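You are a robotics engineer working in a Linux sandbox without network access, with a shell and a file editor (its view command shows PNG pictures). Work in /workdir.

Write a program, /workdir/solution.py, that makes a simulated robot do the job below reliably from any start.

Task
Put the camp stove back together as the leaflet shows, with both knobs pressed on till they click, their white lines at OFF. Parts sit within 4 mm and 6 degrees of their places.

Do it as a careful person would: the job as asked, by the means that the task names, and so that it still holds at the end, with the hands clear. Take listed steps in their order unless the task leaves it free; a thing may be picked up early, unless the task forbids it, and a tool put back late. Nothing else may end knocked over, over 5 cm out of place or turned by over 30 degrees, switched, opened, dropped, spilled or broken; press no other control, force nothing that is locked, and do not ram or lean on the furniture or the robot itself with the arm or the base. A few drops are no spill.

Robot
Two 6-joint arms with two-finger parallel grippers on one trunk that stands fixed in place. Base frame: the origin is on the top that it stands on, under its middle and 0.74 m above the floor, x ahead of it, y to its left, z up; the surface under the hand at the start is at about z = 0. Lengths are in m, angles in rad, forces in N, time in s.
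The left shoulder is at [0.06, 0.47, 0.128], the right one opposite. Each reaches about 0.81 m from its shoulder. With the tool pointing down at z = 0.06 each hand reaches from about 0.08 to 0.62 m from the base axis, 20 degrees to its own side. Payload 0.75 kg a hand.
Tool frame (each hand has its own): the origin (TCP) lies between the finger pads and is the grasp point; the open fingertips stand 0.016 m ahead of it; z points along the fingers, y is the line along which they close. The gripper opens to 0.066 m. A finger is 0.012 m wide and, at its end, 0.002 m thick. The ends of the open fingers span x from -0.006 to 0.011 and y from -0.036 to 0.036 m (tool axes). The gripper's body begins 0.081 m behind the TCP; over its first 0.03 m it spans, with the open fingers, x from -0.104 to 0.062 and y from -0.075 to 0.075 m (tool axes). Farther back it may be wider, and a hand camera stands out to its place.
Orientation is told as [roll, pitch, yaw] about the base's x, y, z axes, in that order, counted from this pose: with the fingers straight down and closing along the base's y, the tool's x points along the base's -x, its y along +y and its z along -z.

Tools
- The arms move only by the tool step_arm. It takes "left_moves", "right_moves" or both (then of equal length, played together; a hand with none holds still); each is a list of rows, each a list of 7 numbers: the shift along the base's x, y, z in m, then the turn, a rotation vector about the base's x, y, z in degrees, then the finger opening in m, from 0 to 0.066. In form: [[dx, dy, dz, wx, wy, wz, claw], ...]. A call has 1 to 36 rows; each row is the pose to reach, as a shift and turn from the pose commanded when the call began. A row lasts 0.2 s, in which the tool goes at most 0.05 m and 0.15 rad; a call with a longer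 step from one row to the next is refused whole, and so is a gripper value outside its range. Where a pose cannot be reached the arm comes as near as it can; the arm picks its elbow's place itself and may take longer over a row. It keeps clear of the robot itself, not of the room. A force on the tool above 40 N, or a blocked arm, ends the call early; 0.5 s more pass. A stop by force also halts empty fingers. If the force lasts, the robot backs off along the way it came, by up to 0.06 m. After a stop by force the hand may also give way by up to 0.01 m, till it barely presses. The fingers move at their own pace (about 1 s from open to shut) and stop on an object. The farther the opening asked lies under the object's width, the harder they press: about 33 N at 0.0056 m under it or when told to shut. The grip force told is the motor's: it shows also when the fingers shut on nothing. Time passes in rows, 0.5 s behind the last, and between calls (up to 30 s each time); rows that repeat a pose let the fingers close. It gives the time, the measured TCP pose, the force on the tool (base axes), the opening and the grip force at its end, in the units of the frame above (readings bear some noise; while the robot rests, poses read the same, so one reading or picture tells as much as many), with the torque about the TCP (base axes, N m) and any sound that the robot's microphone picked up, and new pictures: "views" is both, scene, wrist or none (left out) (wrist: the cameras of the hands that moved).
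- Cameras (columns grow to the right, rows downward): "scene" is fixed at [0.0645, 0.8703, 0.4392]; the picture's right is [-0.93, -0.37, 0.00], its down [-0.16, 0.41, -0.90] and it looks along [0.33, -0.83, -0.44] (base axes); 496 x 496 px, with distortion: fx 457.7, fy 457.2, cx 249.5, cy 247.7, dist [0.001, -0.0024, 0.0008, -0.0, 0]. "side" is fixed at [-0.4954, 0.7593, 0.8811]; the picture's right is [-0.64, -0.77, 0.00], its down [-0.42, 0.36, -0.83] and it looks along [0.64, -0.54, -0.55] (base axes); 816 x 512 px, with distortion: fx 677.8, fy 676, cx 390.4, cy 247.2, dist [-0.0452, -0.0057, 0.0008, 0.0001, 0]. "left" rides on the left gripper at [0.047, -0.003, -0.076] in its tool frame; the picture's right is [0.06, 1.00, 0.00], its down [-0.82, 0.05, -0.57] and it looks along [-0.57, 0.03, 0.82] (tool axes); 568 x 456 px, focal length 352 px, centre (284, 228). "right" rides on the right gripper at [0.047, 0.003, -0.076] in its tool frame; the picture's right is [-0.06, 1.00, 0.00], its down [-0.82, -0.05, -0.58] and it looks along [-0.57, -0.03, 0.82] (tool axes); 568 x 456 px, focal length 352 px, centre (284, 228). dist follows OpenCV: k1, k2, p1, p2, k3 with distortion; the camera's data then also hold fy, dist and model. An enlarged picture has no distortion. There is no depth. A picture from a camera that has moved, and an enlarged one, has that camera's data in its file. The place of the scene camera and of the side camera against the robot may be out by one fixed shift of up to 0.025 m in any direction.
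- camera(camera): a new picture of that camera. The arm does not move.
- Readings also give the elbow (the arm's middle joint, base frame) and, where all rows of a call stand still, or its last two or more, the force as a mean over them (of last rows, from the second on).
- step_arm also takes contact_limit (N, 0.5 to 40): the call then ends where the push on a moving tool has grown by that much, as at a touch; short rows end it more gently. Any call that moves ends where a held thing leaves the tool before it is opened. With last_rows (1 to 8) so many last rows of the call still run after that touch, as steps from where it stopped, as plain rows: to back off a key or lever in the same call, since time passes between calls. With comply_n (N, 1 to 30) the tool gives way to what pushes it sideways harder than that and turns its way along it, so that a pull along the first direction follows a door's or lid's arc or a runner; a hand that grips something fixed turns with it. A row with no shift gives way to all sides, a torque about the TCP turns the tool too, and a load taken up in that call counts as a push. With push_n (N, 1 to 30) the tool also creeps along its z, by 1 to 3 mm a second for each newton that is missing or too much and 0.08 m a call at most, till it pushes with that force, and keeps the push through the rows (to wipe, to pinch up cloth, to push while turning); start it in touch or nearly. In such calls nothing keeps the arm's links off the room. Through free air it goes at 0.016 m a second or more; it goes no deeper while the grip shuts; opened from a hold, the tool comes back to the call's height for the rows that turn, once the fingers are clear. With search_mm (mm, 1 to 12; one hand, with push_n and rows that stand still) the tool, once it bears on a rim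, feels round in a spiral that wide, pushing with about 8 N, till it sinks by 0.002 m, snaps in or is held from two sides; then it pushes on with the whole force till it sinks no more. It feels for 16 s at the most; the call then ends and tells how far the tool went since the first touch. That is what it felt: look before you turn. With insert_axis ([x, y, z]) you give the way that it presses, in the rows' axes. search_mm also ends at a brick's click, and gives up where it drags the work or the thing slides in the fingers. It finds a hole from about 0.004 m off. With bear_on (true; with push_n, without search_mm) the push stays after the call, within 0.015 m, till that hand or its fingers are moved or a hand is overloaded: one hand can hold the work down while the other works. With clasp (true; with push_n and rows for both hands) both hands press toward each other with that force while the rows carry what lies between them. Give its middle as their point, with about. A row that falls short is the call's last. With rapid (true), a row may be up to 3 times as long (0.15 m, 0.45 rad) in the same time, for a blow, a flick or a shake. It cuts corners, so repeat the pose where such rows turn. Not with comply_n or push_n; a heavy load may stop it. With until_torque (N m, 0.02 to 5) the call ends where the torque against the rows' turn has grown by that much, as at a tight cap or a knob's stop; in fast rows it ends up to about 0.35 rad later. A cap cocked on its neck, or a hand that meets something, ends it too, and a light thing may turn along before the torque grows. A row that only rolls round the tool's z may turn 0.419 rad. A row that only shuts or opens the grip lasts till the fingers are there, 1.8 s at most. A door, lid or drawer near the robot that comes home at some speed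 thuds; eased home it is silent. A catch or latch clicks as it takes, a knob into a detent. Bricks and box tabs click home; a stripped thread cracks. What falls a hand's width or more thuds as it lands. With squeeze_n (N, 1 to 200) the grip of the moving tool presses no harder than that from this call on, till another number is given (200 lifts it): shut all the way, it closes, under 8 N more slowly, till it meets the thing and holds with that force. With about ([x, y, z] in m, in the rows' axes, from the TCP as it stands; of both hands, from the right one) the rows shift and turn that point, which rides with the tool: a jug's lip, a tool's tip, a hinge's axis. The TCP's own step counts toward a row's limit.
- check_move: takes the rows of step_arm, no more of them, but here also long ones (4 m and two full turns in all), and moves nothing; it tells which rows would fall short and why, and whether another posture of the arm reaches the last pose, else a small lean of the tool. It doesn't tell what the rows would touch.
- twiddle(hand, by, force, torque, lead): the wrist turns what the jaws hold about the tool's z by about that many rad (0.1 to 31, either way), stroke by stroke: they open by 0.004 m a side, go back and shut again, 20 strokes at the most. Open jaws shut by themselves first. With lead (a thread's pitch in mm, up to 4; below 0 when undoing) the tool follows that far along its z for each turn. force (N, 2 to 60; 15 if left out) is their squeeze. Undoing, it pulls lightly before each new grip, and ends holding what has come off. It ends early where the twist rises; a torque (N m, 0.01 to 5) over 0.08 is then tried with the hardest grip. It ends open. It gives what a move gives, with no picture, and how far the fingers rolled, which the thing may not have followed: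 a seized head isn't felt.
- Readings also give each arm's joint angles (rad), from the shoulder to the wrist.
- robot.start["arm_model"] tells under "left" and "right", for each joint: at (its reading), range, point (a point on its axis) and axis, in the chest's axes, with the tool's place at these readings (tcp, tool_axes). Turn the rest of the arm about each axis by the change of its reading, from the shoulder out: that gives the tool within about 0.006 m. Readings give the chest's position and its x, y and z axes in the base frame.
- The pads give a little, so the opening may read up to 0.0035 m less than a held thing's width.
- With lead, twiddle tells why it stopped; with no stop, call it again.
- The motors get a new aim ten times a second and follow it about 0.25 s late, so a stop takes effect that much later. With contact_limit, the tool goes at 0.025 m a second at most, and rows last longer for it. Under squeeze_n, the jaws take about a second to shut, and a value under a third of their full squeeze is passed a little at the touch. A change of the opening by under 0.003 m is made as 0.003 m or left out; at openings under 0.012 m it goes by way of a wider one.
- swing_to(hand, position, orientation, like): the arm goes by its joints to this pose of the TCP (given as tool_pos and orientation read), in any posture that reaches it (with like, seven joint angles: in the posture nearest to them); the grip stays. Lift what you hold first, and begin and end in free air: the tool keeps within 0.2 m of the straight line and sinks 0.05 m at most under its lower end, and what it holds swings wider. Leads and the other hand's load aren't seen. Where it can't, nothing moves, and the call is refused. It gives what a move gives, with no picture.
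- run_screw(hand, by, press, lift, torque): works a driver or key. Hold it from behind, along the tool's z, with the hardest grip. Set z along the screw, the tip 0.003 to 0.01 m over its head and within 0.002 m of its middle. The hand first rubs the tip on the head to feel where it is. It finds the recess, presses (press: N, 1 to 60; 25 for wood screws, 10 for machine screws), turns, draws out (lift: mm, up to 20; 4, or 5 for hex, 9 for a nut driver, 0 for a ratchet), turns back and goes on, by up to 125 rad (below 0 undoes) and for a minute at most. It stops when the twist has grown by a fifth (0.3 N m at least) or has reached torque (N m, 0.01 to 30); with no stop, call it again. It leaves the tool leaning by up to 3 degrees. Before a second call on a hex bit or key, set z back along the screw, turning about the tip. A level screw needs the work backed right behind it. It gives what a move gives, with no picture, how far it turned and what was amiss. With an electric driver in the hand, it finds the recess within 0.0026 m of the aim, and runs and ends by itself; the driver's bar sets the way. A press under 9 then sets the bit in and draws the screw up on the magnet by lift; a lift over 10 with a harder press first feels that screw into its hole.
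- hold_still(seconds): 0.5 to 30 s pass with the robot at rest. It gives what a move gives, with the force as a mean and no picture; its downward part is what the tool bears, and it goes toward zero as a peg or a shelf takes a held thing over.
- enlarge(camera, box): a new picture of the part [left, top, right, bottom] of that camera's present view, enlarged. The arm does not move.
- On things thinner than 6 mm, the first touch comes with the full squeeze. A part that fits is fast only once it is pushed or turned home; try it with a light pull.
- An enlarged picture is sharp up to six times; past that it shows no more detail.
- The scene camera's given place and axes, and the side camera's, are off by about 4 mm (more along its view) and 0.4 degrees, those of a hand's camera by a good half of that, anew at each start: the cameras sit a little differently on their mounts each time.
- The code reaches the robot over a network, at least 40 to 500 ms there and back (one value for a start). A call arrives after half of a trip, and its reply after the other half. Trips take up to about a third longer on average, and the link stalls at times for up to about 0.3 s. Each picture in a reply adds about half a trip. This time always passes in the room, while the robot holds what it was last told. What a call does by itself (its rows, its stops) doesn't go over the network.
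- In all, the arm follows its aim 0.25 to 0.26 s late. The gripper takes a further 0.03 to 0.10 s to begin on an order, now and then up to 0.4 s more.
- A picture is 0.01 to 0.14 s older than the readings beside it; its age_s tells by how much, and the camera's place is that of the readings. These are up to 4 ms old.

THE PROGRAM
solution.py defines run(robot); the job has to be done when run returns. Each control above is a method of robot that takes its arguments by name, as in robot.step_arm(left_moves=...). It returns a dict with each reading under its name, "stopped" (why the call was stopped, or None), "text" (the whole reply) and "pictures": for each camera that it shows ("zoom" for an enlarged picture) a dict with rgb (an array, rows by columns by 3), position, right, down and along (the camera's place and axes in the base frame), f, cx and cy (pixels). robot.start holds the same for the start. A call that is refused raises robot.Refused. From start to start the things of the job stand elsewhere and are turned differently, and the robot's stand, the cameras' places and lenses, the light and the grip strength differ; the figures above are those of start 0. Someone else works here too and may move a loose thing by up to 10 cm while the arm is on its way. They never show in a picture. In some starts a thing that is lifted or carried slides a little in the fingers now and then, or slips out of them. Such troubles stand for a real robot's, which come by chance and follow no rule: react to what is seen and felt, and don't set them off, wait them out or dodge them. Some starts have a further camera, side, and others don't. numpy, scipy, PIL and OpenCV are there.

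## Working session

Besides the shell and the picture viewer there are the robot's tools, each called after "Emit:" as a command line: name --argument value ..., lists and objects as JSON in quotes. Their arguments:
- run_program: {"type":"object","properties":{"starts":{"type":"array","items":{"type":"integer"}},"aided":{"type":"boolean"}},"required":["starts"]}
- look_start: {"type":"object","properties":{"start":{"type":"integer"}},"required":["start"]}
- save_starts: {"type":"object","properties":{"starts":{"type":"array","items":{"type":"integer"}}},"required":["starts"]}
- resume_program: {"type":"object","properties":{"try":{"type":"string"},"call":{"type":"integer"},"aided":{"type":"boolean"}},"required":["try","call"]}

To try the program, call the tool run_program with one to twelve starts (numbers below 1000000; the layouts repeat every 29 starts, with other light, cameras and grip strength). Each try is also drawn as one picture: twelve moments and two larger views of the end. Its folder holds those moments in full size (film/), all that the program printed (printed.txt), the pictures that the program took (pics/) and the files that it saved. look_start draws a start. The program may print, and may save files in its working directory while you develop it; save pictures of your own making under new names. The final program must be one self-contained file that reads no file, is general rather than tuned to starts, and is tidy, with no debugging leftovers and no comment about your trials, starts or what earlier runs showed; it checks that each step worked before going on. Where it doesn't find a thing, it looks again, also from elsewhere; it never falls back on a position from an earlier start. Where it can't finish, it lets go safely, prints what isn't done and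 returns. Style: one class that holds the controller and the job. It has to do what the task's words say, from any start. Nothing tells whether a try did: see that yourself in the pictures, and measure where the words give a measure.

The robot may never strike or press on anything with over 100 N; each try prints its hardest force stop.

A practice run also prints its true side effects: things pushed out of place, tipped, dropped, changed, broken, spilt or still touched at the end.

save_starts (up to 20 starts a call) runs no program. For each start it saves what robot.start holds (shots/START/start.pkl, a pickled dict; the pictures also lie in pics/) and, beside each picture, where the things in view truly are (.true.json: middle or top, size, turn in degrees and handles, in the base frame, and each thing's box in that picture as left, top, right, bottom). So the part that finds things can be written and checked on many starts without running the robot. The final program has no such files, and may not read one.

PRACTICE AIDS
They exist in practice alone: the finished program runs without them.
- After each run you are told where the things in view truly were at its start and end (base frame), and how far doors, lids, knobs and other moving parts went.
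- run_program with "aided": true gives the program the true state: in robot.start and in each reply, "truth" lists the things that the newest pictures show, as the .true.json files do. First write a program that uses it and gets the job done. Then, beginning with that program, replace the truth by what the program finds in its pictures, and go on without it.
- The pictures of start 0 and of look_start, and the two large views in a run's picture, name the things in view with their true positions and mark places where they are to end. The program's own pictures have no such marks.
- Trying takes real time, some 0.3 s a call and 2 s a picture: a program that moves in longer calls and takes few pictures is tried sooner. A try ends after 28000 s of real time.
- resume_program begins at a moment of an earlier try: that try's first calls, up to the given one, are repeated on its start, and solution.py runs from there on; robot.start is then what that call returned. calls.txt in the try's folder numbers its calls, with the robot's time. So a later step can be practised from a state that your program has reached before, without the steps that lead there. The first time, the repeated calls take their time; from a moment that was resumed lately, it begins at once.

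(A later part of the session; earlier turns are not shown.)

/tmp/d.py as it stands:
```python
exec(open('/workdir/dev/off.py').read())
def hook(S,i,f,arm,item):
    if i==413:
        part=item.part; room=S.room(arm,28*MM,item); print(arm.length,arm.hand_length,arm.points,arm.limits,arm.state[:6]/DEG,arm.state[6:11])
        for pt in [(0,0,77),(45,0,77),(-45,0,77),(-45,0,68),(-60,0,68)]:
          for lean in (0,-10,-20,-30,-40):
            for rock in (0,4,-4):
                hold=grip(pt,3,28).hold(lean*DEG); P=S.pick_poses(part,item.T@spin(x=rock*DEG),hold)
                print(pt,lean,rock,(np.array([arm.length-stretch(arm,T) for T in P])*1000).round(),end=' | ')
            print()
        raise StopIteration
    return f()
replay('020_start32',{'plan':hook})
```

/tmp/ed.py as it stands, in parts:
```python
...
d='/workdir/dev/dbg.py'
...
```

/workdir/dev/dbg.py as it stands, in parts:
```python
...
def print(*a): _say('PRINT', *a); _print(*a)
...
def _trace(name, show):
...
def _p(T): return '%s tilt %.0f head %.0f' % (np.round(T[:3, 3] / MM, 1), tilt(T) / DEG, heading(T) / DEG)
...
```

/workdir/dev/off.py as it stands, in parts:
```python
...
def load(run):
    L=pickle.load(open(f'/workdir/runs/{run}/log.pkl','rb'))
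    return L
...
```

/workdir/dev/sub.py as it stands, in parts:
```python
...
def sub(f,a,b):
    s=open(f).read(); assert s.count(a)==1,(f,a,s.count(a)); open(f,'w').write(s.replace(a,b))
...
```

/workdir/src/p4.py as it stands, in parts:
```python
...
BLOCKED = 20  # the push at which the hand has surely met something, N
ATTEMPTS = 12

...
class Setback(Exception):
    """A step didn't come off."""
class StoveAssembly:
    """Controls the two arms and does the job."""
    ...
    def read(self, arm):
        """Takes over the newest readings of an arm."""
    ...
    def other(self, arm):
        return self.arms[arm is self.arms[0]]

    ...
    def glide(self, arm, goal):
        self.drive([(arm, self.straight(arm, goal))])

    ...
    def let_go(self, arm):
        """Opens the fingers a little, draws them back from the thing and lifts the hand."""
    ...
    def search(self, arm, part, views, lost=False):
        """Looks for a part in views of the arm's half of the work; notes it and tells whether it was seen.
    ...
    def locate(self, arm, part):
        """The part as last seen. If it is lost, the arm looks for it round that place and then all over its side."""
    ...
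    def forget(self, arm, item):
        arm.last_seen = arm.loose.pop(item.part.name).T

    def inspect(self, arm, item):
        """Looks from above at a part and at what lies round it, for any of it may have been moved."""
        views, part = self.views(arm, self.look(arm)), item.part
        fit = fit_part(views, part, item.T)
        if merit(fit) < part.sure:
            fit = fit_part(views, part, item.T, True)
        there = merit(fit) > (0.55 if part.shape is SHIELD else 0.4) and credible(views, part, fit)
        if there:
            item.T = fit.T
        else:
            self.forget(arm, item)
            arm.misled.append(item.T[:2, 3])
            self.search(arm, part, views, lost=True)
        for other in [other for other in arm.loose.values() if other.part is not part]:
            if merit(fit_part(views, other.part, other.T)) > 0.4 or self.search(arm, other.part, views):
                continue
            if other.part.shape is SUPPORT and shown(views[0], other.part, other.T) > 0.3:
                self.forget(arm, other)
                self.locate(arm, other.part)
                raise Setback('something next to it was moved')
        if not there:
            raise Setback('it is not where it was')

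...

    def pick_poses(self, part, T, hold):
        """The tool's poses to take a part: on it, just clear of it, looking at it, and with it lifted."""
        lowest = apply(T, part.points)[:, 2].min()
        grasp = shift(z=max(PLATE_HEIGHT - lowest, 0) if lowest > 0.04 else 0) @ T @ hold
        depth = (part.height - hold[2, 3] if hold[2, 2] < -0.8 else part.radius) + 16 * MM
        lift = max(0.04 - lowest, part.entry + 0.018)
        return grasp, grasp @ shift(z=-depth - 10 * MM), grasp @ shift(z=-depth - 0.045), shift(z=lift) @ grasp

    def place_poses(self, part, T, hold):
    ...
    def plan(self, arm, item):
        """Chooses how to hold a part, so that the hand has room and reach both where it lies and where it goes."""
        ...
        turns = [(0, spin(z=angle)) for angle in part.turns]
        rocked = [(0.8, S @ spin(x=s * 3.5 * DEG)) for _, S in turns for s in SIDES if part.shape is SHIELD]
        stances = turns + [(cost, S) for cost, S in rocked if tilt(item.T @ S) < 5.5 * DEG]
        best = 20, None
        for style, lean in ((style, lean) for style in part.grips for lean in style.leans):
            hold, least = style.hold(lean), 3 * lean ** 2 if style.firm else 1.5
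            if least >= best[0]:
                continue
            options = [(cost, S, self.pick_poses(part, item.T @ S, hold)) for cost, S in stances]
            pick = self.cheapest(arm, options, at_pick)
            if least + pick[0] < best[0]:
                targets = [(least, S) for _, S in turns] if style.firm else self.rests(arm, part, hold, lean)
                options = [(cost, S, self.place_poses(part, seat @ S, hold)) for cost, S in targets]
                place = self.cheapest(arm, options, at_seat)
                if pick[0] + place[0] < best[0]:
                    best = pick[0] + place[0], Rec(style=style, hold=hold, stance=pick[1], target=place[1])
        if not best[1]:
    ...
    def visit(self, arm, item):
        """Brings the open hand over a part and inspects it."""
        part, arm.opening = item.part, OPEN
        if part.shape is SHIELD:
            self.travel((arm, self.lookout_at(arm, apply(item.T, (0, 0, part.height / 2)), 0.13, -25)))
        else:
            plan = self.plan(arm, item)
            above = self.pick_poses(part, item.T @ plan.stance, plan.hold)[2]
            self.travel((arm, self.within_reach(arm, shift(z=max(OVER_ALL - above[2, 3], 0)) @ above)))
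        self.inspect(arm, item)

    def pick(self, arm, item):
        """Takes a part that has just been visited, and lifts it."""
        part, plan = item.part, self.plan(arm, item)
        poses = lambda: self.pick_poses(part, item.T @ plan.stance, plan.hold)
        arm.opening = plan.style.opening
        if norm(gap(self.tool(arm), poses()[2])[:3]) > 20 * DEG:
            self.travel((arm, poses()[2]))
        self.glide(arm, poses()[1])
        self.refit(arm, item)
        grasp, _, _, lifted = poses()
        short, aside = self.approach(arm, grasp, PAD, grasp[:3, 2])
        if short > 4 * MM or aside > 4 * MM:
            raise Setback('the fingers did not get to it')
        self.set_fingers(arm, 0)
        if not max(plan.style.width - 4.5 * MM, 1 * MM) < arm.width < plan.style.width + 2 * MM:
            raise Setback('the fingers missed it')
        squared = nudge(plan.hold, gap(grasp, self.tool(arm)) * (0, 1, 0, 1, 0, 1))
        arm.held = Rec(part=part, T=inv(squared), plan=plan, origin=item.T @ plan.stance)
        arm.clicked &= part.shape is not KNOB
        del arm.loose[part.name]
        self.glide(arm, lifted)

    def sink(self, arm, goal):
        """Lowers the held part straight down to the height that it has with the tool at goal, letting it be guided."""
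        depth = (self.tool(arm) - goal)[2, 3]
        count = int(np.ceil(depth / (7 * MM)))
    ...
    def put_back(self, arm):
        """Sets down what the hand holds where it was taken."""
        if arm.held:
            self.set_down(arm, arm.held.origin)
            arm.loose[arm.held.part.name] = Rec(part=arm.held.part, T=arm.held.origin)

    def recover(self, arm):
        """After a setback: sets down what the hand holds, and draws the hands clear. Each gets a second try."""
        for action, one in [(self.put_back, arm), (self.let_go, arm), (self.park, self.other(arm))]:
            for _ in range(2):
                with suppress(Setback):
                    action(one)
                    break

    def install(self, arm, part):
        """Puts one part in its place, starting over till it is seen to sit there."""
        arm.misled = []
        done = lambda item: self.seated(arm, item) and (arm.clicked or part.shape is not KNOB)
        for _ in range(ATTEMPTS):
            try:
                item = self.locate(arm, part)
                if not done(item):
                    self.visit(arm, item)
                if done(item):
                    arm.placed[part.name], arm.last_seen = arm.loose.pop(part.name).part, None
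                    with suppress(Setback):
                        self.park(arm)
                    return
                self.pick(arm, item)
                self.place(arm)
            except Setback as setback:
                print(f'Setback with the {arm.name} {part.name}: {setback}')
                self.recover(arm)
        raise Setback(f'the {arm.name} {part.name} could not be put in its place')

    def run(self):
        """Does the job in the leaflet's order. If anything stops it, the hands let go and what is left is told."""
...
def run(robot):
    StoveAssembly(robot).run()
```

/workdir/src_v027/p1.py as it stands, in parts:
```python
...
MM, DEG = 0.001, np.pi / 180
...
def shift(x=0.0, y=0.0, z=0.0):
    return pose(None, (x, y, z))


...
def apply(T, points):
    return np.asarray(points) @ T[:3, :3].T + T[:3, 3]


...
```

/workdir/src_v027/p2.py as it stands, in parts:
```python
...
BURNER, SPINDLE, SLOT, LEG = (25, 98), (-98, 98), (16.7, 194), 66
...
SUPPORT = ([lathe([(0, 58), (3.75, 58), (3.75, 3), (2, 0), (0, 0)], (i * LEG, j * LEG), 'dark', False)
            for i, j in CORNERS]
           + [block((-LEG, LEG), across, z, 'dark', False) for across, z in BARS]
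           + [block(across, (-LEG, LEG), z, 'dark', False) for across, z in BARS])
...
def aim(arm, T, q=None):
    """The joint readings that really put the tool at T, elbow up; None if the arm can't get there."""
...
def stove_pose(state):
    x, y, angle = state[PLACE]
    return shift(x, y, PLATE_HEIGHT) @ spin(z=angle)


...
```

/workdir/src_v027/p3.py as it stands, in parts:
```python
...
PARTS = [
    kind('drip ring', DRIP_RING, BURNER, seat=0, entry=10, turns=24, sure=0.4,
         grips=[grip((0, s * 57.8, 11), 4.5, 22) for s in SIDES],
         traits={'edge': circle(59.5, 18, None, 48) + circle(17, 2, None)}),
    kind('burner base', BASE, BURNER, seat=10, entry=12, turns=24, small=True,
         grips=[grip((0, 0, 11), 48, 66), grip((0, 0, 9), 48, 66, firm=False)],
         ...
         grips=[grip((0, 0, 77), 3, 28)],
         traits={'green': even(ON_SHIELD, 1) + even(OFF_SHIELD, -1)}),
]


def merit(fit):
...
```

```bash
cd /workdir && for d in runs/0{1,2}*; do f=$d/trace.txt; [ -f $f ] || f=$d/printed.txt; s=$(grep -h -i -E "not where it was|was moved|no room" $f $d/printed.txt 2>/dev/null | sed -E 's/.*(left|right) /\1 /' | cut -c1-60| awk '!s[$0]++' | tr '\n' ';'); [ -n "$s" ] && echo "$(basename $d): $s"; done; sed -n 1,140p src/p1.py
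```

```text
016_start0: #671 refit SETBACK it is not where it was;#671 pick SETBACK it is not where it was;
016_start2: #301 refit SETBACK it is not where it was;#301 pick SETBACK it is not where it was;#325 refit SETBACK it is not where it was;#325 pick SETBACK it is not where it was;#349 refit SETBACK it is not where it was;#349 pick SETBACK it is not where it was;#373 refit SETBACK it is not where it was;#373 pick SETBACK it is not where it was;#397 refit SETBACK it is not where it was;#397 pick SETBACK it is not where it was;#421 refit SETBACK it is not where it was;#421 pick SETBACK it is not where it was;left pan support: it is not where it was;
016_start7: #276 refit SETBACK it is not where it was;#276 pick SETBACK it is not where it was;#504 refit SETBACK it is not where it was;#504 pick SETBACK it is not where it was;#786 refit SETBACK it is not where it was;#786 pick SETBACK it is not where it was;#870 refit SETBACK it is not where it was;#870 pick SETBACK it is not where it was;#882 refit SETBACK it is not where it was;#882 pick SETBACK it is not where it was;#892 refit SETBACK it is not where it was;#892 pick SETBACK it is not where it was;#904 refit SETBACK it is not where it was;#904 pick SETBACK it is not where it was;left wind shield: it is not where it was;
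017_start11: #18 refit SETBACK it is not where it was;#18 pick SETBACK it is not where it was;#368 refit SETBACK it is not where it was;#368 pick SETBACK it is not where it was;
017_start12: #392 refit SETBACK it is not where it was;#392 pick SETBACK it is not where it was;
017_start2: #45 refit SETBACK it is not where it was;#45 pick SETBACK it is not where it was;#172 refit SETBACK it is not where it was;#172 pick SETBACK it is not where it was;#313 refit SETBACK it is not where it was;#313 pick SETBACK it is not where it was;#376 refit SETBACK it is not where it was;#376 pick SETBACK it is not where it was;
017_start28: #346 refit SETBACK it is not where it was;#346 pick SETBACK it is not where it was;#391 refit SETBACK it is not where it was;#391 pick SETBACK it is not where it was;
017_start7: #222 refit SETBACK it is not where it was;#222 pick SETBACK it is not where it was;
020_start2: #193 refit SETBACK it is not where it was;#193 pick SETBACK it is not where it was;
020_start28: #445 refit SETBACK it is not where it was;#445 pick SETBACK it is not where it was;
020_start32: #73 refit SETBACK it is not where it was;#73 pick SETBACK it is not where it was;#413 plan SETBACK there is no room to take it;#413 pick SETBACK there is no room to take it;#421 plan SETBACK there is no room to take it;#421 pick SETBACK there is no room to take it;#429 plan SETBACK there is no room to take it;#429 pick SETBACK there is no room to take it;#437 plan SETBACK there is no room to take it;#437 pick SETBACK there is no room to take it;#445 plan SETBACK there is no room to take it;#445 pick SETBACK there is no room to take it;#453 plan SETBACK there is no room to take it;#453 pick SETBACK there is no room to take it;
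020_start37: #73 refit SETBACK it is not where it was;#73 pick SETBACK it is not where it was;#409 refit SETBACK it is not where it was;#409 pick SETBACK it is not where it was;#419 refit SETBACK it is not where it was;#419 pick SETBACK it is not where it was;#429 refit SETBACK it is not where it was;#429 pick SETBACK it is not where it was;#439 refit SETBACK it is not where it was;#439 pick SETBACK it is not where it was;#449 refit SETBACK it is not where it was;#449 pick SETBACK it is not where it was;#459 refit SETBACK it is not where it was;#459 pick SETBACK it is not where it was;#469 refit SETBACK it is not where it was;#469 pick SETBACK it is not where it was;#479 refit SETBACK it is not where it was;#479 pick SETBACK it is not where it was;#489 refit SETBACK it is not where it was;#489 pick SETBACK it is not where it was;#499 refit SETBACK it is not where it was;#499 pick SETBACK it is not where it was;#509 refit SETBACK it is not where it was;#509 pick SETBACK it is not where it was;#519 refit SETBACK it is not where it was;#519 pick SETBACK it is not where it was;left wind shield: it is not where it was;
020_start39: #18 refit SETBACK it is not where it was;#18 pick SETBACK it is not where it was;#259 refit SETBACK it is not where it was;#259 pick SETBACK it is not where it was;
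020_start43: #18 refit SETBACK it is not where it was;#18 pick SETBACK it is not where it was;
020_start45: #93 refit SETBACK it is not where it was;#93 pick SETBACK it is not where it was;
020_start46: #356 refit SETBACK it is not where it was;#356 pick SETBACK it is not where it was;
021_start34: #297 refit SETBACK it is not where it was;#297 pick SETBACK it is not where it was;
021_start37: #44 refit SETBACK it is not where it was;#44 pick SETBACK it is not where it was;#294 refit SETBACK it is not where it was;#294 pick SETBACK it is not where it was;#446 refit SETBACK it is not where it was;#446 pick SETBACK it is not where it was;
021_start38: #87 refit SETBACK it is not where it was;#87 pick SETBACK it is not where it was;#189 refit SETBACK it is not where it was;#189 pick SETBACK it is not where it was;#247 refit SETBACK it is not where it was;#247 pick SETBACK it is not where it was;#316 refit SETBACK it is not where it was;#316 pick SETBACK it is not where it was;#395 refit SETBACK it is not where it was;#395 pick SETBACK it is not where it was;#403 refit SETBACK it is not where it was;#403 pick SETBACK it is not where it was;#442 refit SETBACK it is not where it was;#442 pick SETBACK it is not where it was;#450 refit SETBACK it is not where it was;#450 pick SETBACK it is not where it was;#489 refit SETBACK it is not where it was;#489 pick SETBACK it is not where it was;#595 refit SETBACK it is not where it was;#595 pick SETBACK it is not where it was;
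021_start42: #125 refit SETBACK it is not where it was;#125 pick SETBACK it is not where it was;#299 refit SETBACK it is not where it was;#299 pick SETBACK it is not where it was;
021_start44: #49 refit SETBACK it is not where it was;#49 pick SETBACK it is not where it was;#354 refit SETBACK it is not where it was;#354 pick SETBACK it is not where it was;
021_start47: #18 refit SETBACK it is not where it was;#18 pick SETBACK it is not where it was;
021_start48: #62 refit SETBACK it is not where it was;#62 pick SETBACK it is not where it was;
021_start50: #67 refit SETBACK it is not where it was;#67 pick SETBACK it is not where it was;#164 refit SETBACK it is not where it was;#164 pick SETBACK it is not where it was;
021_start51: #339 refit SETBACK it is not where it was;#339 pick SETBACK it is not where it was;#349 refit SETBACK it is not where it was;#349 pick SETBACK it is not where it was;#390 refit SETBACK it is not where it was;#390 pick SETBACK it is not where it was;#400 refit SETBACK it is not where it was;#400 pick SETBACK it is not where it was;#441 refit SETBACK it is not where it was;#441 pick SETBACK it is not where it was;#449 refit SETBACK it is not where it was;#449 pick SETBACK it is not where it was;#488 refit SETBACK it is not where it was;#488 pick SETBACK it is not where it was;
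021_start57: #166 refit SETBACK it is not where it was;#166 pick SETBACK it is not where it was;#362 refit SETBACK it is not where it was;#362 pick SETBACK it is not where it was;
022_start0: #267 plan SETBACK there is no room to take it;#267 pick SETBACK there is no room to take it;#272 plan SETBACK there is no room to take it;#272 pick SETBACK there is no room to take it;#277 plan SETBACK there is no room to take it;#277 pick SETBACK there is no room to take it;#282 plan SETBACK there is no room to take it;#282 pick SETBACK there is no room to take it;left flame ring: there is no room to take it;#470 plan SETBACK there is no room to take it;#470 pick SETBACK there is no room to take it;#475 plan SETBACK there is no room to take it;#475 pick SETBACK there is no room to take it;#480 plan SETBACK there is no room to take it;#480 pick SETBACK there is no room to take it;#485 plan SETBACK there is no room to take it;#485 pick SETBACK there is no room to take it;right burner disc: there is no room to take it;
022_start2: #88 refit SETBACK it is not where it was;#88 pick SETBACK it is not where it was;#466 plan SETBACK there is no room to take it;#466 pick SETBACK there is no room to take it;FLIP FAILED there is no room to take it;#683 inspect SETBACK it is not where it was;#683 pick SETBACK it is not where it was;
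023_start0: #52 refit SETBACK it is not where it was;#52 pick SETBACK it is not where it was;#313 inspect SETBACK something next to it was moved;FLIP FAILED something next to it was moved;
023_start2: #96 inspect SETBACK it is not where it was;#96 pick SETBACK it is not where it was;#102 plan SETBACK there is no room to take it;#102 pick SETBACK there is no room to take it;#144 refit SETBACK it is not where it was;#144 pick SETBACK it is not where it was;#657 inspect SETBACK it is not where it was;#657 pick SETBACK it is not where it was;#665 inspect SETBACK it is not where it was;#665 pick SETBACK it is not where it was;#673 plan SETBACK there is no room to take it;#673 pick SETBACK there is no room to take it;left burner disc: there is no room to take it;#681 plan SETBACK there is no room to take it;#681 pick SETBACK there is no room to take it;FLIP FAILED there is no room to take it;#813 plan SETBACK there is no room to take it;#813 pick SETBACK there is no room to take it;#870 plan SETBACK there is no room to take it;#870 pick SETBACK there is no room to take it;#875 plan SETBACK there is no room to take it;#875 pick SETBACK there is no room to take it;left knob: there is no room to take it;#909 plan SETBACK there is no room to take it;#909 pick SETBACK there is no room to take it;#914 plan SETBACK there is no room to take it;#914 pick SETBACK there is no room to take it;#919 plan SETBACK there is no room to take it;#919 pick SETBACK there is no room to take it;#924 plan SETBACK there is no room to take it;#924 pick SETBACK there is no room to take it;#929 plan SETBACK there is no room to take it;#929 pick SETBACK there is no room to take it;#934 plan SETBACK there is no room to take it;#934 pick SETBACK there is no room to take it;right knob: there is no room to take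 it;
024_start38: #317 refit SETBACK it is not where it was;#317 pick SETBACK it is not where it was;
024_start44: #99 refit SETBACK it is not where it was;#99 pick SETBACK it is not where it was;
025_start60: #369 refit SETBACK it is not where it was;#369 pick SETBACK it is not where it was;
025_start62: #333 refit SETBACK it is not where it was;#333 pick SETBACK it is not where it was;
025_start64: #248 refit SETBACK it is not where it was;#248 pick SETBACK it is not where it was;
025_start68: #45 refit SETBACK it is not where it was;#45 pick SETBACK it is not where it was;
025_start72: #49 refit SETBACK it is not where it was;#49 pick SETBACK it is not where it was;
025_start74: #84 inspect SETBACK it is not where it was;#84 pick SETBACK it is not where it was;#95 refit SETBACK it is not where it was;#95 pick SETBACK it is not where it was;#107 inspect SETBACK it is not where it was;#107 pick SETBACK it is not where it was;#127 inspect SETBACK it is not where it was;#127 pick SETBACK it is not where it was;
026_start59: #75 refit SETBACK it is not where it was;#75 pick SETBACK it is not where it was;
026_start63: #376 refit SETBACK it is not where it was;#376 pick SETBACK it is not where it was;
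026_start77: #46 refit SETBACK it is not where it was;#46 pick SETBACK it is not where it was;
026_start86: #385 refit SETBACK it is not where it was;#385 pick SETBACK it is not where it was;
027_start1007: left drip ring: it is not where it was;
027_start1010: right burner base: it is not where it was;
027_start1013: left knob: it is not where it was;
027_start1022: left burner base: it is not where it was;
027_start1025: left knob: it is not where it was;
027_start1028: right pan support: it is not where it was;
027_start1034: right drip ring: it is not where it was;right burner base: something next to it was moved;right pan support: it is not where it was;
"""Puts a two-burner camp stove back together, step by step as its leaflet shows.

Each arm serves the burner on its own side. Things are located by fitting their edges in the hand
cameras' pictures, and the same pictures of the stove calibrate each arm's joints as the job goes on.
"""
from contextlib import suppress
from types import SimpleNamespace as Rec

import cv2
import numpy as np
from numpy.linalg import inv, norm
from scipy.optimize import least_squares
from scipy.spatial import ConvexHull
from scipy.spatial.transform import Rotation

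MM, DEG = 0.001, np.pi / 180


# ---------------------------------------------------------------- poses

def pose(rot=None, pos=(0, 0, 0)):
    T = np.eye(4)
    if rot is not None:
        T[:3, :3] = rot
    T[:3, 3] = pos
    return T


def turn(vector):
    return cv2.Rodrigues(np.asarray(vector, float))[0]


def turn_vector(rot):
    return Rotation.from_matrix(rot).as_rotvec()


def shift(x=0.0, y=0.0, z=0.0):
    return pose(None, (x, y, z))


def spin(x=0.0, y=0.0, z=0.0):
    return pose(turn((x, y, z)))


def apply(T, points):
    return np.asarray(points) @ T[:3, :3].T + T[:3, 3]


def unit(v):
    return v / np.maximum(norm(v, axis=-1, keepdims=True), 1e-12)


def nudge(T, x):
    """T moved by x: a turn about its own origin and a shift, both in its own axes."""
    return T @ pose(turn(x[:3]), x[3:])


def gap(A, B):
    """The x for which nudge(A, x) is B."""
    D = inv(A) @ B
    return np.r_[turn_vector(D[:3, :3]), D[:3, 3]]


def slopes(T, moved, count):
    """How a pose moved(x) departs from T, in the terms of nudge, with each of count small numbers x."""
    return np.array([gap(T, moved(x)) for x in 1e-5 * np.eye(count)]).T / 1e-5


def tipped(*steps):
    """Turns that tip a thing, given as an angle in degrees and the number of directions in which to tip it."""
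    return [spin(*angle * DEG * np.array([np.cos(a), np.sin(a)])) for angle, count in steps
            for a in np.arange(count) * 2 * np.pi / count]


def tilt(T):
    return np.arccos(np.clip(T[2, 2], -1, 1))


def heading(T):
    return np.arctan2(T[1, 0] - T[0, 1], T[0, 0] + T[1, 1])


DOWN = spin(y=np.pi)


# ---------------------------------------------------------------- solids

def lathe(profile, at=(0, 0), cue=None, inner=True):
    """A solid of revolution about z from its (radius, height) outline in mm.

    cue tells what sets its outline off from the background; with inner, its other edges show as well."""
    profile, at = np.array(profile, float) * MM, np.array([*at, 0.0]) * MM
    around = np.linspace(0, 2 * np.pi, 20, endpoint=False)
    corners = np.array([(r * np.cos(a), r * np.sin(a), z) for r, z in profile for a in around]) + at
    return Rec(profile=profile, at=at, corners=corners, cue=cue, inner=inner)


def hull(corners, cue=None, inner=True):
    """A convex solid from its corners in mm."""
    h = ConvexHull(np.array(corners, float) * MM)
    creases = [np.intersect1d(h.simplices[i], h.simplices[j]) for i, row in enumerate(h.neighbors) for j in row
               if i < j and h.equations[i, :3] @ h.equations[j, :3] < 0.99]
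    return Rec(profile=None, corners=h.points, planes=np.unique(h.equations.round(9), axis=0),
               creases=h.points[np.array(creases)], cue=cue, inner=inner)


def block(xs, ys, zs, cue=None, inner=True):
    return hull([(x, y, z) for x in xs for y in ys for z in zs], cue, inner)


def first_hit(shape, eye, rays):
    """How far along each unit ray from eye a list of solids begins (inf where it is missed)."""
    near = np.full(len(rays), np.inf)
    rays = np.where(abs(rays) < 1e-9, 1e-9, rays)
    for s in shape:
        if s.profile is None:
            rate = s.planes[:, :3] @ rays.T + 1e-12
            t = -(s.planes[:, :3] @ eye + s.planes[:, 3])[:, None] / rate
            enter, leave = np.where(rate < 0, t, -np.inf).max(0), np.where(rate > 0, t, np.inf).min(0)
            near = np.where((enter < leave) & (enter > 0), np.minimum(near, enter), near)
            continue
        o = eye - s.at
        r, z = s.profile.T[..., None]
        mid = np.array([0, 0, (z.min() + z.max()) / 2]) - o
        k = np.flatnonzero(mid @ mid - (rays @ mid) ** 2 < r.max() ** 2 + np.ptp(z) ** 2 / 4)
        d, dr = rays[k], r[1:] - r[:-1]
        t0, t1 = (z[:-1] - o[2]) / d[:, 2], (z[1:] - z[:-1]) / d[:, 2]
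        dd, od = (d[:, :2] ** 2).sum(1), d[:, :2] @ o[:2]
        qa = dd * t1 ** 2 - dr ** 2
        qb = t1 * (od + t0 * dd) - r[:-1] * dr
        qc = o[:2] @ o[:2] + 2 * t0 * od + t0 ** 2 * dd - r[:-1] ** 2
        with np.errstate(invalid='ignore', divide='ignore'):
            root = np.sqrt(qb ** 2 - qa * qc)
            for u in ((-qb - root) / qa, (-qb + root) / qa):
                t = t0 + u * t1
                near[k] = np.minimum(near[k], np.where((u >= 0) & (u <= 1) & (t > 0), t, np.inf).min(0))
    return near


def segment(a, b, step):
```

```bash
cd /workdir && cat > /tmp/mv.py <<'E'
import re,glob,numpy as np,os
np.set_printoptions(suppress=True,precision=0)
for f in sorted(glob.glob('runs/02[0-6]*/trace.txt')):
    if '022_' in f or '023_' in f: continue
    known={};cur=None
    L=open(f).read().split('\n')
    for i,l in enumerate(L):
        m=re.search(r'search (left|right) ([a-z ]+?) \[\s*([-\d.]+)\s+([-\d.]+)\s+([-\d.]+)\s*\] tilt (\d+) head (-?\d+)',l)
        if m:
            k=(m[1],m[2]); p=np.array([float(m[j]) for j in (3,4,5,6,7)])
            if k in known and np.linalg.norm(p[:2]-known[k][:2])>12 and p[2]<25 and p[3]<12:
                prev=' '.join(x for x in L[max(0,i-12):i] if 'PRINT' in x)
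                s=known.get((m[1],'pan support')); txt=''
                if s is not None and m[2]!='pan support':
                    a=np.radians(s[4]); R=np.array([[np.cos(a),np.sin(a)],[-np.sin(a),np.cos(a)]])
                    txt='rel support before %s after %s'%(R@(known[k][:2]-s[:2]),R@(p[:2]-s[:2]))
                print(f[5:-10],k,'move',p[:2]-known[k][:2],'turn %.0f'%(p[4]-known[k][4]),txt,'SLIP' if 'slipped' in prev else '')
            known[k]=p
        m=re.search(r'DONE (left|right) (.*)',l)
        if m: known.pop((m[1],m[2]),None)
E
python /tmp/mv.py
```

```text
020_start28 ('right', 'knob') move [ 15. -13.] turn -18  
020_start32 ('left', 'burner base') move [ 28. -53.] turn -4 rel support before [-212.  111.] after [-190.   54.] 
020_start39 ('left', 'drip ring') move [45. 28.] turn -2 rel support before [-170.   -6.] after [-126.   23.] 
020_start39 ('right', 'wind shield') move [-1. 23.] turn 0  
020_start43 ('left', 'drip ring') move [42. 30.] turn 0 rel support before [-212.    1.] after [-169.   30.] 
021_start37 ('right', 'pan support') move [-31.  19.] turn -33  
021_start44 ('right', 'flame ring') move [10. 86.] turn 8 rel support before [-135. -130.] after [-129.  -43.] 
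021_start44 ('right', 'burner disc') move [10. -9.] turn 6 rel support before [ -60. -171.] after [ -50. -180.] 
021_start50 ('right', 'burner base') move [-221. -289.] turn -1 rel support before [-206.  354.] after [-390.   41.] 
021_start57 ('right', 'flame ring') move [-70.  -1.] turn -5 rel support before [-135. -130.] after [-204. -131.] 
024_start30 ('right', 'wind shield') move [24. -5.] turn 2 rel support before [114. -41.] after [138. -46.] 
024_start38 ('left', 'knob') move [ 13. -64.] turn -1  
024_start40 ('left', 'drip ring') move [22. 21.] turn -2 rel support before [-201.  -41.] after [-183.  -16.] 
024_start44 ('left', 'burner base') move [-49. -46.] turn -6 rel support before [-264.  130.] after [-313.   84.] 
024_start51 ('right', 'drip ring') move [-16.  34.] turn 0 rel support before [-170.    5.] after [-184.   39.] 
025_start60 ('left', 'knob') move [-14. -55.] turn -3  
025_start68 ('right', 'drip ring') move [ -0. -47.] turn 9 rel support before [-180.  -30.] after [-172.  -76.] 
025_start72 ('right', 'drip ring') move [-13. -27.] turn 0 rel support before [-170.    5.] after [-182.  -22.] 
025_start74 ('left', 'burner base') move [-94.   4.] turn 71 rel support before [-144.  132.] after [-237.  145.] 
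025_start74 ('left', 'flame ring') move [-12. -13.] turn -1 rel support before [-149.  133.] after [-162.  121.] 
025_start75 ('left', 'pan support') move [-29.   8.] turn 1  
026_start59 ('left', 'burner base') move [-35. -49.] turn -4 rel support before [-323.   37.] after [-360.  -11.] 
026_start59 ('left', 'pan support') move [-40.   5.] turn -4  
026_start63 ('right', 'burner disc') move [20.  0.] turn 2 rel support before [ -55. -131.] after [ -34. -131.] 
026_start73 ('right', 'drip ring') move [  9. -34.] turn 1 rel support before [-170.    5.] after [-160.  -29.] 
026_start77 ('right', 'drip ring') move [ 55. -14.] turn 1 rel support before [-170.    5.] after [-115.   -9.] 
026_start77 ('right', 'pan support') move [25. -4.] turn -3  
026_start86 ('right', 'knob') move [-70. -63.] turn 162  
```

```bash
cd /workdir && for d in runs/02[014-7]*; do grep -h -i "slipped" $d/printed.txt | sed -E "s/.*(left|right) ([a-z ]+):.*/\2/" | sed "s|$| $(basename $d)|"; done | sort | awk '{k=$1" "$2; sub(/ 0.*/,"",k); c[k]++; l[k]=l[k]" "$NF} END{for(k in c) print k, c[k], l[k]}'; ls -d runs/02[014-7]* | wc -l; for d in runs/02[4-7]*; do grep -H -i -E "support|shield" $d/printed.txt | cut -c6-140; done | uniq -c
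```

```text
burner disc 1  027_start1028
wind shield 2  027_start1013 027_start1016
flame ring 1  027_start1013
pan support 1  027_start1028
drip ring 1  027_start1031
66
      1 027_start1013/printed.txt:Setback with the left wind shield: it slipped out of the fingers
      1 027_start1016/printed.txt:Setback with the right wind shield: it slipped out of the fingers
      1 027_start1028/printed.txt:Setback with the right pan support: it slipped out of the fingers
      1 027_start1028/printed.txt:Setback with the right pan support: it is not where it was
      1 027_start1034/printed.txt:Setback with the right pan support: it is not where it was
     11 027_start1034/printed.txt:Setback with the right pan support: the fingers missed it
      1 027_start1034/printed.txt:Stopped: the right pan support could not be put in its place
      1 027_start1034/printed.txt:Not done: right pan support, left knob, right knob, left wind shield, right wind shield
```

```bash
cd /workdir && cat > /tmp/sl.py <<'E'
import re,glob
for f in sorted(glob.glob('runs/02[014-6]*/trace.txt')):
    L=open(f).read().split('\n'); cur=None; last=''; n=0
    for i,l in enumerate(L):
        m=re.search(r'plan (left|right) ([a-z ]+?) w\d',l)
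        if m: cur=(m[1],m[2])
        if 'slipped' in l and 'slipped' not in L[i-1]:
            nxt=next((x for x in L[i:] if re.search(r'search %s %s \['%cur,x)),'')
            print(f[5:-10],cur,l[:28],'|',nxt.split(cur[1])[-1])
E
python /tmp/sl.py; sed -n 140,330p src/p1.py
```

```text
020_start39 ('right', 'wind shield') #435 pick SETBACK it slipped |  [ 596.6 -381.6    7.6] tilt 5 head 90
020_start46 ('left', 'drip ring') #26 pick SETBACK it slipped  |  [265.9 281.3   7.5] tilt 1 head -0
020_start46 ('right', 'burner base') #130 place SETBACK it slippe |  [ 240.8 -469.8    0.7] tilt 4 head 1
021_start42 ('left', 'flame ring') #204 pick SETBACK it slipped |  [356.1 425.6   8.6] tilt 9 head -1
021_start44 ('right', 'flame ring') #207 place SETBACK it slippe |  [ 369.  -452.4    2.1] tilt 8 head 10
021_start44 ('right', 'flame ring') #227 place SETBACK it slippe |  [ 376.4 -447.    -1.4] tilt 15 head -7
021_start44 ('right', 'burner disc') #590 pick SETBACK it slipped |  [ 440.7 -593.4   -1.9] tilt 0 head 6
021_start50 ('right', 'burner base') #156 pick SETBACK it slipped |  [346.9  -5.6  76.8] tilt 28 head 1
024_start40 ('left', 'drip ring') #26 place SETBACK it slipped |  [265.4 344.    6. ] tilt 2 head -2
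024_start44 ('left', 'wind shield') #398 pick SETBACK it slipped |  [594.2 289.2   4.6] tilt 5 head 91
024_start51 ('right', 'drip ring') #56 place SETBACK it slipped |  [ 306.4 -343.6    7.7] tilt 0 head 0
024_start56 ('left', 'burner base') #79 pick SETBACK it slipped  |  [254.9 397.1   4.3] tilt 2 head 1
024_start56 ('right', 'flame ring') #189 place SETBACK it slippe |  [ 365.2 -483.9    9.2] tilt 0 head -1
025_start74 ('left', 'wind shield') #462 pick SETBACK it slipped |  [611.6 352.6   4.5] tilt 4 head 96
025_start75 ('left', 'pan support') #267 pick SETBACK it slipped |  [414.5 296.4   5.9] tilt 0 head 1
026_start59 ('right', 'flame ring') #184 pick SETBACK it slipped |  [ 372.3 -480.2    9.6] tilt 0 head -2
026_start59 ('left', 'pan support') #278 place SETBACK it slippe |  [442.1 311.2   6.3] tilt 0 head -2
026_start59 ('left', 'pan support') #294 pick SETBACK it slipped |  [440.2 311.7   6.4] tilt 0 head -3
026_start63 ('right', 'burner disc') #232 place SETBACK it slippe |  [ 460.1 -495.5    8.2] tilt 10 head -1
026_start63 ('right', 'pan support') #308 place SETBACK it slippe |  [ 494.6 -363.     6.5] tilt 0 head 2
026_start66 ('right', 'drip ring') #54 pick SETBACK it slipped  |  [ 318.3 -324.4    6.4] tilt 1 head -0
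026_start73 ('right', 'drip ring') #83 place SETBACK it slipped |  [ 340.  -438.1    6.9] tilt 0 head -0
026_start73 ('right', 'burner base') #157 pick SETBACK it slipped |  [ 257.3 -518.     2. ] tilt 2 head 1
026_start73 ('left', 'wind shield') #448 pick SETBACK it slipped |  [593.  291.    5.3] tilt 2 head 90
026_start76 ('right', 'flame ring') #174 pick SETBACK it slipped |  [ 288.7 -545.7    1.8] tilt 20 head -3
026_start76 ('right', 'burner disc') #248 pick SETBACK it slipped |  [ 445.7 -518.9    5.8] tilt 1 head -1
def segment(a, b, step):
    """Points and tangents along a straight edge."""
    n = max(1, int(norm(b - a) / step))
    return np.c_[a + (np.arange(n)[:, None] + 0.5) / n * (b - a), np.tile(unit(b - a), (n, 1))]


def sharp_edges(s, step):
    """Points and tangents along the sharp edges of a solid."""
    known = vars(s).setdefault('edges', {})
    if step not in known:
        if s.profile is None:
            known[step] = np.vstack([segment(a, b, step) for a, b in s.creases])
        else:
            known[step] = np.array([(*(s.at + (r * np.cos(a), r * np.sin(a), z)), -np.sin(a), np.cos(a), 0)
                                    for r, z in np.unique(s.profile[s.profile[:, 0] > 0], axis=0)
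                                    for a in np.arange(0, 2 * np.pi, min(step / r, 0.4))])
    return known[step]


def flanks(s, eye, step):
    """Points and tangents along the lines where a round solid curves out of sight from eye."""
    lines = []
    if s.profile is not None:
        o = eye - s.at
        for (r0, z0), (r1, z1) in zip(s.profile[:-1], s.profile[1:]):
            if abs(z1 - z0) < 2 * MM:
                continue
            c = (r0 + (r1 - r0) * (o[2] - z0) / (z1 - z0)) / max(norm(o[:2]), 1e-9)
            for a in np.arctan2(o[1], o[0]) + np.arccos(c) * np.array([-1, 1]) if abs(c) < 1 else ():
                way = np.array([np.cos(a), np.sin(a), 0])
                lines.append(segment(s.at + r0 * way + (0, 0, z0), s.at + r1 * way + (0, 0, z1), step))
    return lines


def visible_edges(pic, shape, T, step, coarse):
    """The edge points that show in a picture of a shape whose pose in the camera's frame is T.

    With coarse, a coloured solid gives only those edges that stand against the background."""
    eye = inv(T)[:3, 3]
    lines = [(i, line) for i, s in enumerate(shape) if s.cue for line in [sharp_edges(s, step), *flanks(s, eye, step)]]
    edges = np.vstack([line for _, line in lines])
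    owner = np.concatenate([np.full(len(line), i) for i, line in lines])
    free = unhidden(pic, apply(T, edges[:, :3]))
    P, tangent, owner = edges[free, :3], edges[free, 3:], owner[free]
    across = unit(np.cross(P - eye, tangent))
    beside = np.vstack([P + 0.05 * MM * across, P - 0.05 * MM * across]) - eye
    a, b = first_hit(shape, eye, unit(beside)).reshape(2, -1) - norm(P - eye, axis=1)
    outline = np.maximum(a, b) > 1.5 * MM
    k = (abs(np.minimum(a, b)) < 1.2 * MM) & (outline | np.array([s.inner for s in shape])[owner])
    if coarse:
        k &= np.isinf(np.maximum(a, b)) | np.array([s.cue == 'any' for s in shape])[owner]
    across *= np.where(a > b, 1, -1)[:, None]
    return Rec(P=P[k], tangent=tangent[k], across=across[k], outline=outline[k], owner=owner[k])


# ---------------------------------------------------------------- fitting shapes to pictures

def project(pic, points):
    """Pixels of points given in the camera's frame."""
    return points[..., :2] / np.maximum(points[..., 2:], 1e-3) * pic.f + pic.centre


def on_level(pic, cam, pixels, height):
    """Where the lines of sight through pixels meet a level plane."""
    rays = np.c_[(pixels - pic.centre) / pic.f, np.ones(len(pixels))] @ cam[:3, :3].T
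    return cam[:3, 3] + rays * (height - cam[2, 3]) / np.minimum(rays[:, 2:], -0.05)


def unhidden(pic, points):
    """Which of the points, given in the camera's frame, fall on a usable part of the picture."""
    u, v = np.clip(project(pic, points), 0, np.array(pic.hidden.shape[::-1]) - 1).round().astype(int).T
    return (pic.hidden[v, u] == 0) & (points[:, 2] > 0.02)


def covered(pic, things, margin=3):
    """The picture with the outlines of things, each a shape and its camera-frame pose, marked as hidden."""
    mask = np.zeros_like(pic.hidden)
    for shape, T in things:
        for s in shape:
            points = apply(T, s.corners)
            points = points[points[:, 2] > 5 * MM]
            if len(points) > 2:
                cv2.fillConvexPoly(mask, cv2.convexHull(project(pic, points).round().astype(np.int32)), 1)
    return Rec(**{**vars(pic), 'hidden': pic.hidden | cv2.dilate(mask, np.ones((2 * margin + 1,) * 2))})


CUES = {'dark': (-1 / 3, -1 / 3, -1 / 3), 'brass': (0.6, 0.6, -1.2), 'red': (1, -0.5, -0.5),
        'green': (-1.4, 0.6, 0), 'white': (0, 0.5, 0.5)}
COMPASS = np.array([(np.cos(a), np.sin(a)) for a in np.arange(8) * np.pi / 4]).T


def match_edges(pic, shape, T, reach, step):
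    """For each visible edge point of a shape, the best edge in the picture within reach pixels, with a weight."""
    e = visible_edges(pic, shape, T, step, reach > 10)
    if not len(e.P):
        return None
    uv = project(pic, apply(T, e.P))
    along = unit(project(pic, apply(T, e.P + 1e-4 * e.tangent)) - uv)
    e.normal = np.c_[along[:, 1], -along[:, 0]]
    e.normal *= np.sign(((project(pic, apply(T, e.P + 1e-4 * e.across)) - uv) * e.normal).sum(1))[:, None]
    s = np.arange(-reach - 1.5, reach + 1.6, 0.5)
    grid = uv[:, None] + s[:, None] * e.normal[:, None]
    strip = sum(cv2.remap(pic.smooth, (grid + k * along[:, None]).astype(np.float32), None, cv2.INTER_LINEAR,
                          borderMode=cv2.BORDER_REPLICATE) for k in (-1, 0, 1)) / 3
    fall = strip[:, :-4] - strip[:, 4:]
    strength = np.sqrt(np.einsum('ijk,ijk->ij', fall, fall) / 3)
    cues = np.array([solid.cue or '' for solid in shape])[e.owner]
    for cue in CUES.keys() & set(cues):
        k = e.outline & (cues == cue)
        strength[k] = fall[k] @ np.array(CUES[cue], np.float32)
    strength /= strip.mean((1, 2))[:, None] + 15
    a, b, c, s = strength[:, :-2], strength[:, 1:-1], strength[:, 2:], s[3:-3]
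    merit = np.where((b >= a) & (b > c) & (b > 0), np.sqrt(abs(b)) * np.exp(-0.5 * (s / reach) ** 2), 0)
    best = np.arange(len(b)), merit.argmax(1)
    a, b, c, found = a[best], b[best], c[best], merit[best] > 0
    e.weight = np.clip((b - 0.02) / 0.12, 0, 1) * found
    e.target = uv + (found * (s[best[1]] + 0.25 * (a - c) / np.minimum(a - 2 * b + c, -1e-6)))[:, None] * e.normal
    return e


def fit_shape(views, shape, T, doubt, reaches=(10, 6, 3, 2), expected=None, step=1.5 * MM):
    """Refines the pose T of a shape on the edges in views, a list of (picture, camera pose).

    doubt is the covariance of the expected pose (T, if none is given), in the terms of nudge. The result tells
    how many edge points were found again (count), and which share of the shape's outline: in all (support) and on
    its worst side (least_support)."""
    expected, trust = T if expected is None else expected, inv(doubt)
    fit = Rec(T=T, doubt=doubt, support=0.0, least_support=0.0, count=0.0, total=0, edges=[])
    for reach in reaches:
        found = [(pic, inv(cam), match_edges(pic, shape, inv(cam) @ fit.T, reach, step)) for pic, cam in views]
        fit.edges = [entry for entry in found if entry[2]]
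        if not fit.edges:
            return fit
        for scale in (reach / 2, reach / 3, max(reach / 5, 0.5)):
            H, g = trust, -trust @ gap(expected, fit.T)
            for pic, world, e in fit.edges:
                C = world @ fit.T
                Q = apply(C, e.P)
                e.error = ((e.target - project(pic, Q)) * e.normal).sum(1)
                pull = np.c_[e.normal, -(e.normal * Q[:, :2]).sum(1) / Q[:, 2]] * (pic.f / Q[:, 2:]) @ C[:3, :3]
                J = np.c_[np.cross(e.P, pull), pull]
                w = e.weight / (1 + (e.error / scale) ** 2) ** 2
                H, g = H + J.T @ (J * w[:, None]), g + J.T @ (w * e.error)
            fit.T = nudge(fit.T, np.linalg.solve(H, g))
    good = np.concatenate([e.weight * (abs(e.error) < 1.0) for _, _, e in fit.edges])
    outline = np.concatenate([e.outline for _, _, e in fit.edges])
    fit.doubt, fit.count, fit.total = inv(H), good.sum(), len(good)
    facing = np.vstack([e.normal for _, _, e in fit.edges])[outline] @ COMPASS > 0.6
    fit.support = good[outline].sum() / max(outline.sum(), 1)
    fit.least_support = (good[outline] @ facing / (facing.sum(0) + 3)).min()
    return fit


def spread(turns, shifts):
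    """A covariance for nudge from standard deviations in degrees and mm."""
    return np.diag(np.r_[np.ones(3) * turns * DEG, np.ones(3) * shifts * MM] ** 2)
```

```bash
cd /workdir && cat dev/sub.py dev/build.sh; ls dev dev/t; python - <<'E'
exec(open('/workdir/dev/sub.py').read())
sub(p4,'''    def pick_poses(self, part, T, hold):
        """The tool's poses to take a part: on it, just clear of it, looking at it, and with it lifted."""
        lowest = apply(T, part.points)[:, 2].min()
''','''    def way_out(self, arm, item):
        """The level shift that brings a part out from under the loose pan support; zero if it doesn't lie there."""
        support = arm.loose.get(PAN_SUPPORT.name, item)
        place = apply(inv(support.T) @ item.T, (0, 0, item.part.height / 2))
        axis = abs(place[:2]).argmax()
        depth = 0 if support is item else max(LEG * MM + item.part.radius + 16 * MM - abs(place[axis]), 0)
        return depth * np.sign(place[axis]) * support.T[:2, axis]

    def pick_poses(self, arm, item, stance, hold):
        """The tool's poses to take a part: on it, just clear of it, looking at it, and with it lifted."""
        part, T = item.part, item.T @ stance
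        lowest = apply(T, part.points)[:, 2].min()
''')
sub(p4,'''        lift = max(0.04 - lowest, part.entry + 0.018)
        return grasp, grasp @ shift(z=-depth - 10 * MM), grasp @ shift(z=-depth - 0.045), shift(z=lift) @ grasp
''','''        lift = shift(*self.way_out(arm, item), max(0.04 - lowest, part.entry + 0.018))
        return grasp, grasp @ shift(z=-depth - 10 * MM), grasp @ shift(z=-depth - 0.045), lift @ grasp
''')
sub(p4,'self.pick_poses(part, item.T @ S, hold)','self.pick_poses(arm, item, S, hold)')
sub(p4,'above = self.pick_poses(part, item.T @ plan.stance, plan.hold)[2]','above = self.pick_poses(arm, item, plan.stance, plan.hold)[2]')
sub(p4,'poses = lambda: self.pick_poses(part, item.T @ plan.stance, plan.hold)','poses = lambda: self.pick_poses(arm, item, plan.stance, plan.hold)')
sub(p4,'''        grasp, _, _, lifted = poses()
''','''        (grasp, _, _, lifted), way_out = poses(), self.way_out(arm, item)
''')
sub(p4,'''            raise Setback('the fingers missed it')
''','''            self.forget(arm, item)
            raise Setback('the fingers missed it')
''')
sub(p4,'''        del arm.loose[part.name]
        self.glide(arm, lifted)
''','''        del arm.loose[part.name]
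        if way_out.any():
            self.glide(arm, shift(z=8 * MM) @ grasp)
            self.glide(arm, shift(*way_out, 8 * MM) @ grasp)
        self.glide(arm, lifted)
''')
sub(p4,'''                self.forget(arm, other)
                self.locate(arm, other.part)
''','''                self.forget(arm, other)
''')
sub(p4,'''    def recover(self, arm):''','''    def make_room(self, arm, part, support):
        """If the pan support stands close to where a part was last seen, moves it to the freest spot by the stove."""
        place = arm.loose[part.name].T if part.name in arm.loose else arm.last_seen
        if place is not None and abs((inv(support.T) @ place)[:2, 3]).max() > 0.17:
            return
        self.visit(arm, support)
        self.pick(arm, support)
        held, room = arm.held, self.room(arm)

        def freedom(T):
            grasp = T @ held.plan.hold
            return 0 if aim(arm, grasp) is None else min(room(grasp), norm((T - held.origin)[:3, 3]) - 0.13)

        grid = [(x * MM, arm.side * y * MM, 0) for x in range(-200, 201, 20) for y in range(300, 451, 25)]
        moves = apply(stove_pose(arm.state), grid)[:, :2] - held.origin[:2, 3]
        spot = max((shift(*move) @ held.origin for move in moves), key=freedom)
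        if freedom(spot) > 8 * MM:
            held.origin = spot
        self.put_back(arm)
        self.let_go(arm)

    def recover(self, arm):''')
sub(p4,'''        for _ in range(ATTEMPTS):
            try:
                item = self.locate(arm, part)
''','''        for attempt in range(1, ATTEMPTS + 1):
            try:
                if part is not PAN_SUPPORT and PAN_SUPPORT.name not in arm.placed:
                    support = self.locate(arm, PAN_SUPPORT)
                    if attempt % 4 == 0:
                        self.make_room(arm, part, support)
                item = self.locate(arm, part)
''')
sub(p4,'ATTEMPTS = 12','ATTEMPTS = 15')
sub(p3,'''OFF_SHIELD, -1)}),
]
''','''OFF_SHIELD, -1)}),
]
PAN_SUPPORT = next(part for part in PARTS if part.shape is SUPPORT)
''')
E
grep -n "shape is SUPPORT" src/*.py
```

```text
p1,p2,p3,p4=['/workdir/src/p%d.py'%k for k in (1,2,3,4)]
def sub(f,a,b):
    s=open(f).read(); assert s.count(a)==1,(f,a,s.count(a)); open(f,'w').write(s.replace(a,b))
def between(f,a,b,new):
    s=open(f).read(); assert s.count(a)==1,(f,a,s.count(a)); i=s.index(a); j=s.index(b,i+1); open(f,'w').write(s[:i]+new+s[j:])
#!/bin/bash
cd /workdir
if [ "$1" = final ]; then cat src/p?.py > solution.py; else cat src/p?.py dev/dbg.py $1 > solution.py; fi
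python -m py_compile solution.py && wc -l solution.py
dev:
base.py
build.sh
calls.py
dbg.py
ds.py
dv.py
edge.py
fits.py
harvest.py
harvest2.py
kin.py
mont.py
mp.py
mpf.py
off.py
pics.py
scan.py
shapefit.py
stove_geo.py
sub.py
t
tr.py
truth.py
vis.py
x_fine.py
x_flip.py

dev/t:
b74.py
cmd.py
cred.py
drip.py
e1.py
e2.py
e3.py
exp1.py
exp2.py
exp3.py
exp4.py
f1.py
f10.py
f11.py
f2.py
f3.py
f4.py
f5.py
f6.py
f7.py
f8.py
f9.py
foot.py
force.py
fric.py
geo.py
geo2.py
geo3.py
held.py
held2.py
held3.py
innov.py
k1.py
neg.py
neg2.py
neg3.py
plan.py
post.py
pushed.py
ref.py
s1.py
s74.py
sag.py
sh.py
surv.py
src/p3.py:166:PAN_SUPPORT = next(part for part in PARTS if part.shape is SUPPORT)
src/p4.py:492:            if other.part.shape is SUPPORT and shown(views[0], other.part, other.T) > 0.3:
```

Emit:
save_starts --starts '[1034]'

```text
shots/1034: start.pkl, pics/000_scene.true.json, pics/000_right.true.json, pics/000_left.true.json, pics/000_side.true.json
```

```bash
cd /workdir && sed -i 's/if other.part.shape is SUPPORT and shown/if other.part is PAN_SUPPORT and shown/' src/p4.py && cat dev/x_flip.py | head -60; cat > dev/x_resume.py <<'E'

def _job(robot):
    saved = _pk.load(open('/workdir/shots/1034/start.pkl', 'rb'))
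    still = [[0] * 6 + [0.066]]
    r = robot.step_arm(left_moves=still, right_moves=still, views='wrist')
    robot.start = {**saved, **r}
    s = StoveAssembly(robot)
    for arm in s.arms:
        rgb = saved['pictures'][arm.name]['rgb']
        arm.white_balance = np.float32(rgb.mean() / rgb.mean((0, 1)))
    s.run()
_trace('way_out', lambda s, r, arm, item: '')
_trace('make_room', lambda s, r, arm, part, support: _p(arm.loose['pan support'].T))
E
dev/build.sh dev/x_resume.py
```

```text
ATTEMPTS = 3
def _flip(S, arm, part):
    F = shift(z=part.height / 2) @ spin(x=np.pi) @ shift(z=-part.height / 2)
    item = S.locate(arm, part)
    plan = S.plan(arm, item)
    S.travel((arm, S.pick_poses(part, item.T @ plan.stance, plan.hold)[2])); S.inspect(arm, item)
    def fake(f):
        def g(arm, item):
            item.T = item.T @ F; f(arm, item); item.T = item.T @ F
        return g
    item.T = item.T @ F
    S.inspect, S.refit = fake(S.inspect), fake(S.refit)
    grips = part.grips
    if part.shape is KNOB: part.grips = [grip((0, 0, 17), 35.8, 52, a, firm=False) for a in range(0, 360, 30)]
    try:
        S.pick(arm, item); S.place(arm)
    except Setback:
        if part.name in arm.loose: item.T = item.T @ F
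        raise
    finally:
        del S.inspect, S.refit; part.grips = grips
    spot = apply(stove_pose(arm.state), (REST[0] * MM, arm.side * REST[1] * MM, 0))
    back = lambda d: spot - d * np.r_[unit(spot[:2] - arm.points[0, :2]), 0]
    for d, dist, lean in ():
        S.travel((arm, S.lookout_at(arm, back(d), dist, lean))); pic, = S.look(arm); S.sight_stove(arm, pic)
        _say('#%d' % (len(S.robot.log) - 1), 'FLIPPIC', arm.name, part.name)
def _job(robot):
    S = StoveAssembly(robot); S.calibrate(); S.survey()
    for part in PARTS[:6]:
        for arm in S.arms:
            try:
                if part.small: _flip(S, arm, part)
            except Setback as e:
                _say('FLIP FAILED', e); S.recover(arm)
            try:
                seen = arm.last_seen
                S.install(arm, part)
            except Setback as e:
                _say('INSTALL FAILED', e); S.recover(arm); arm.loose.pop(part.name, 0)
1638 solution.py
```

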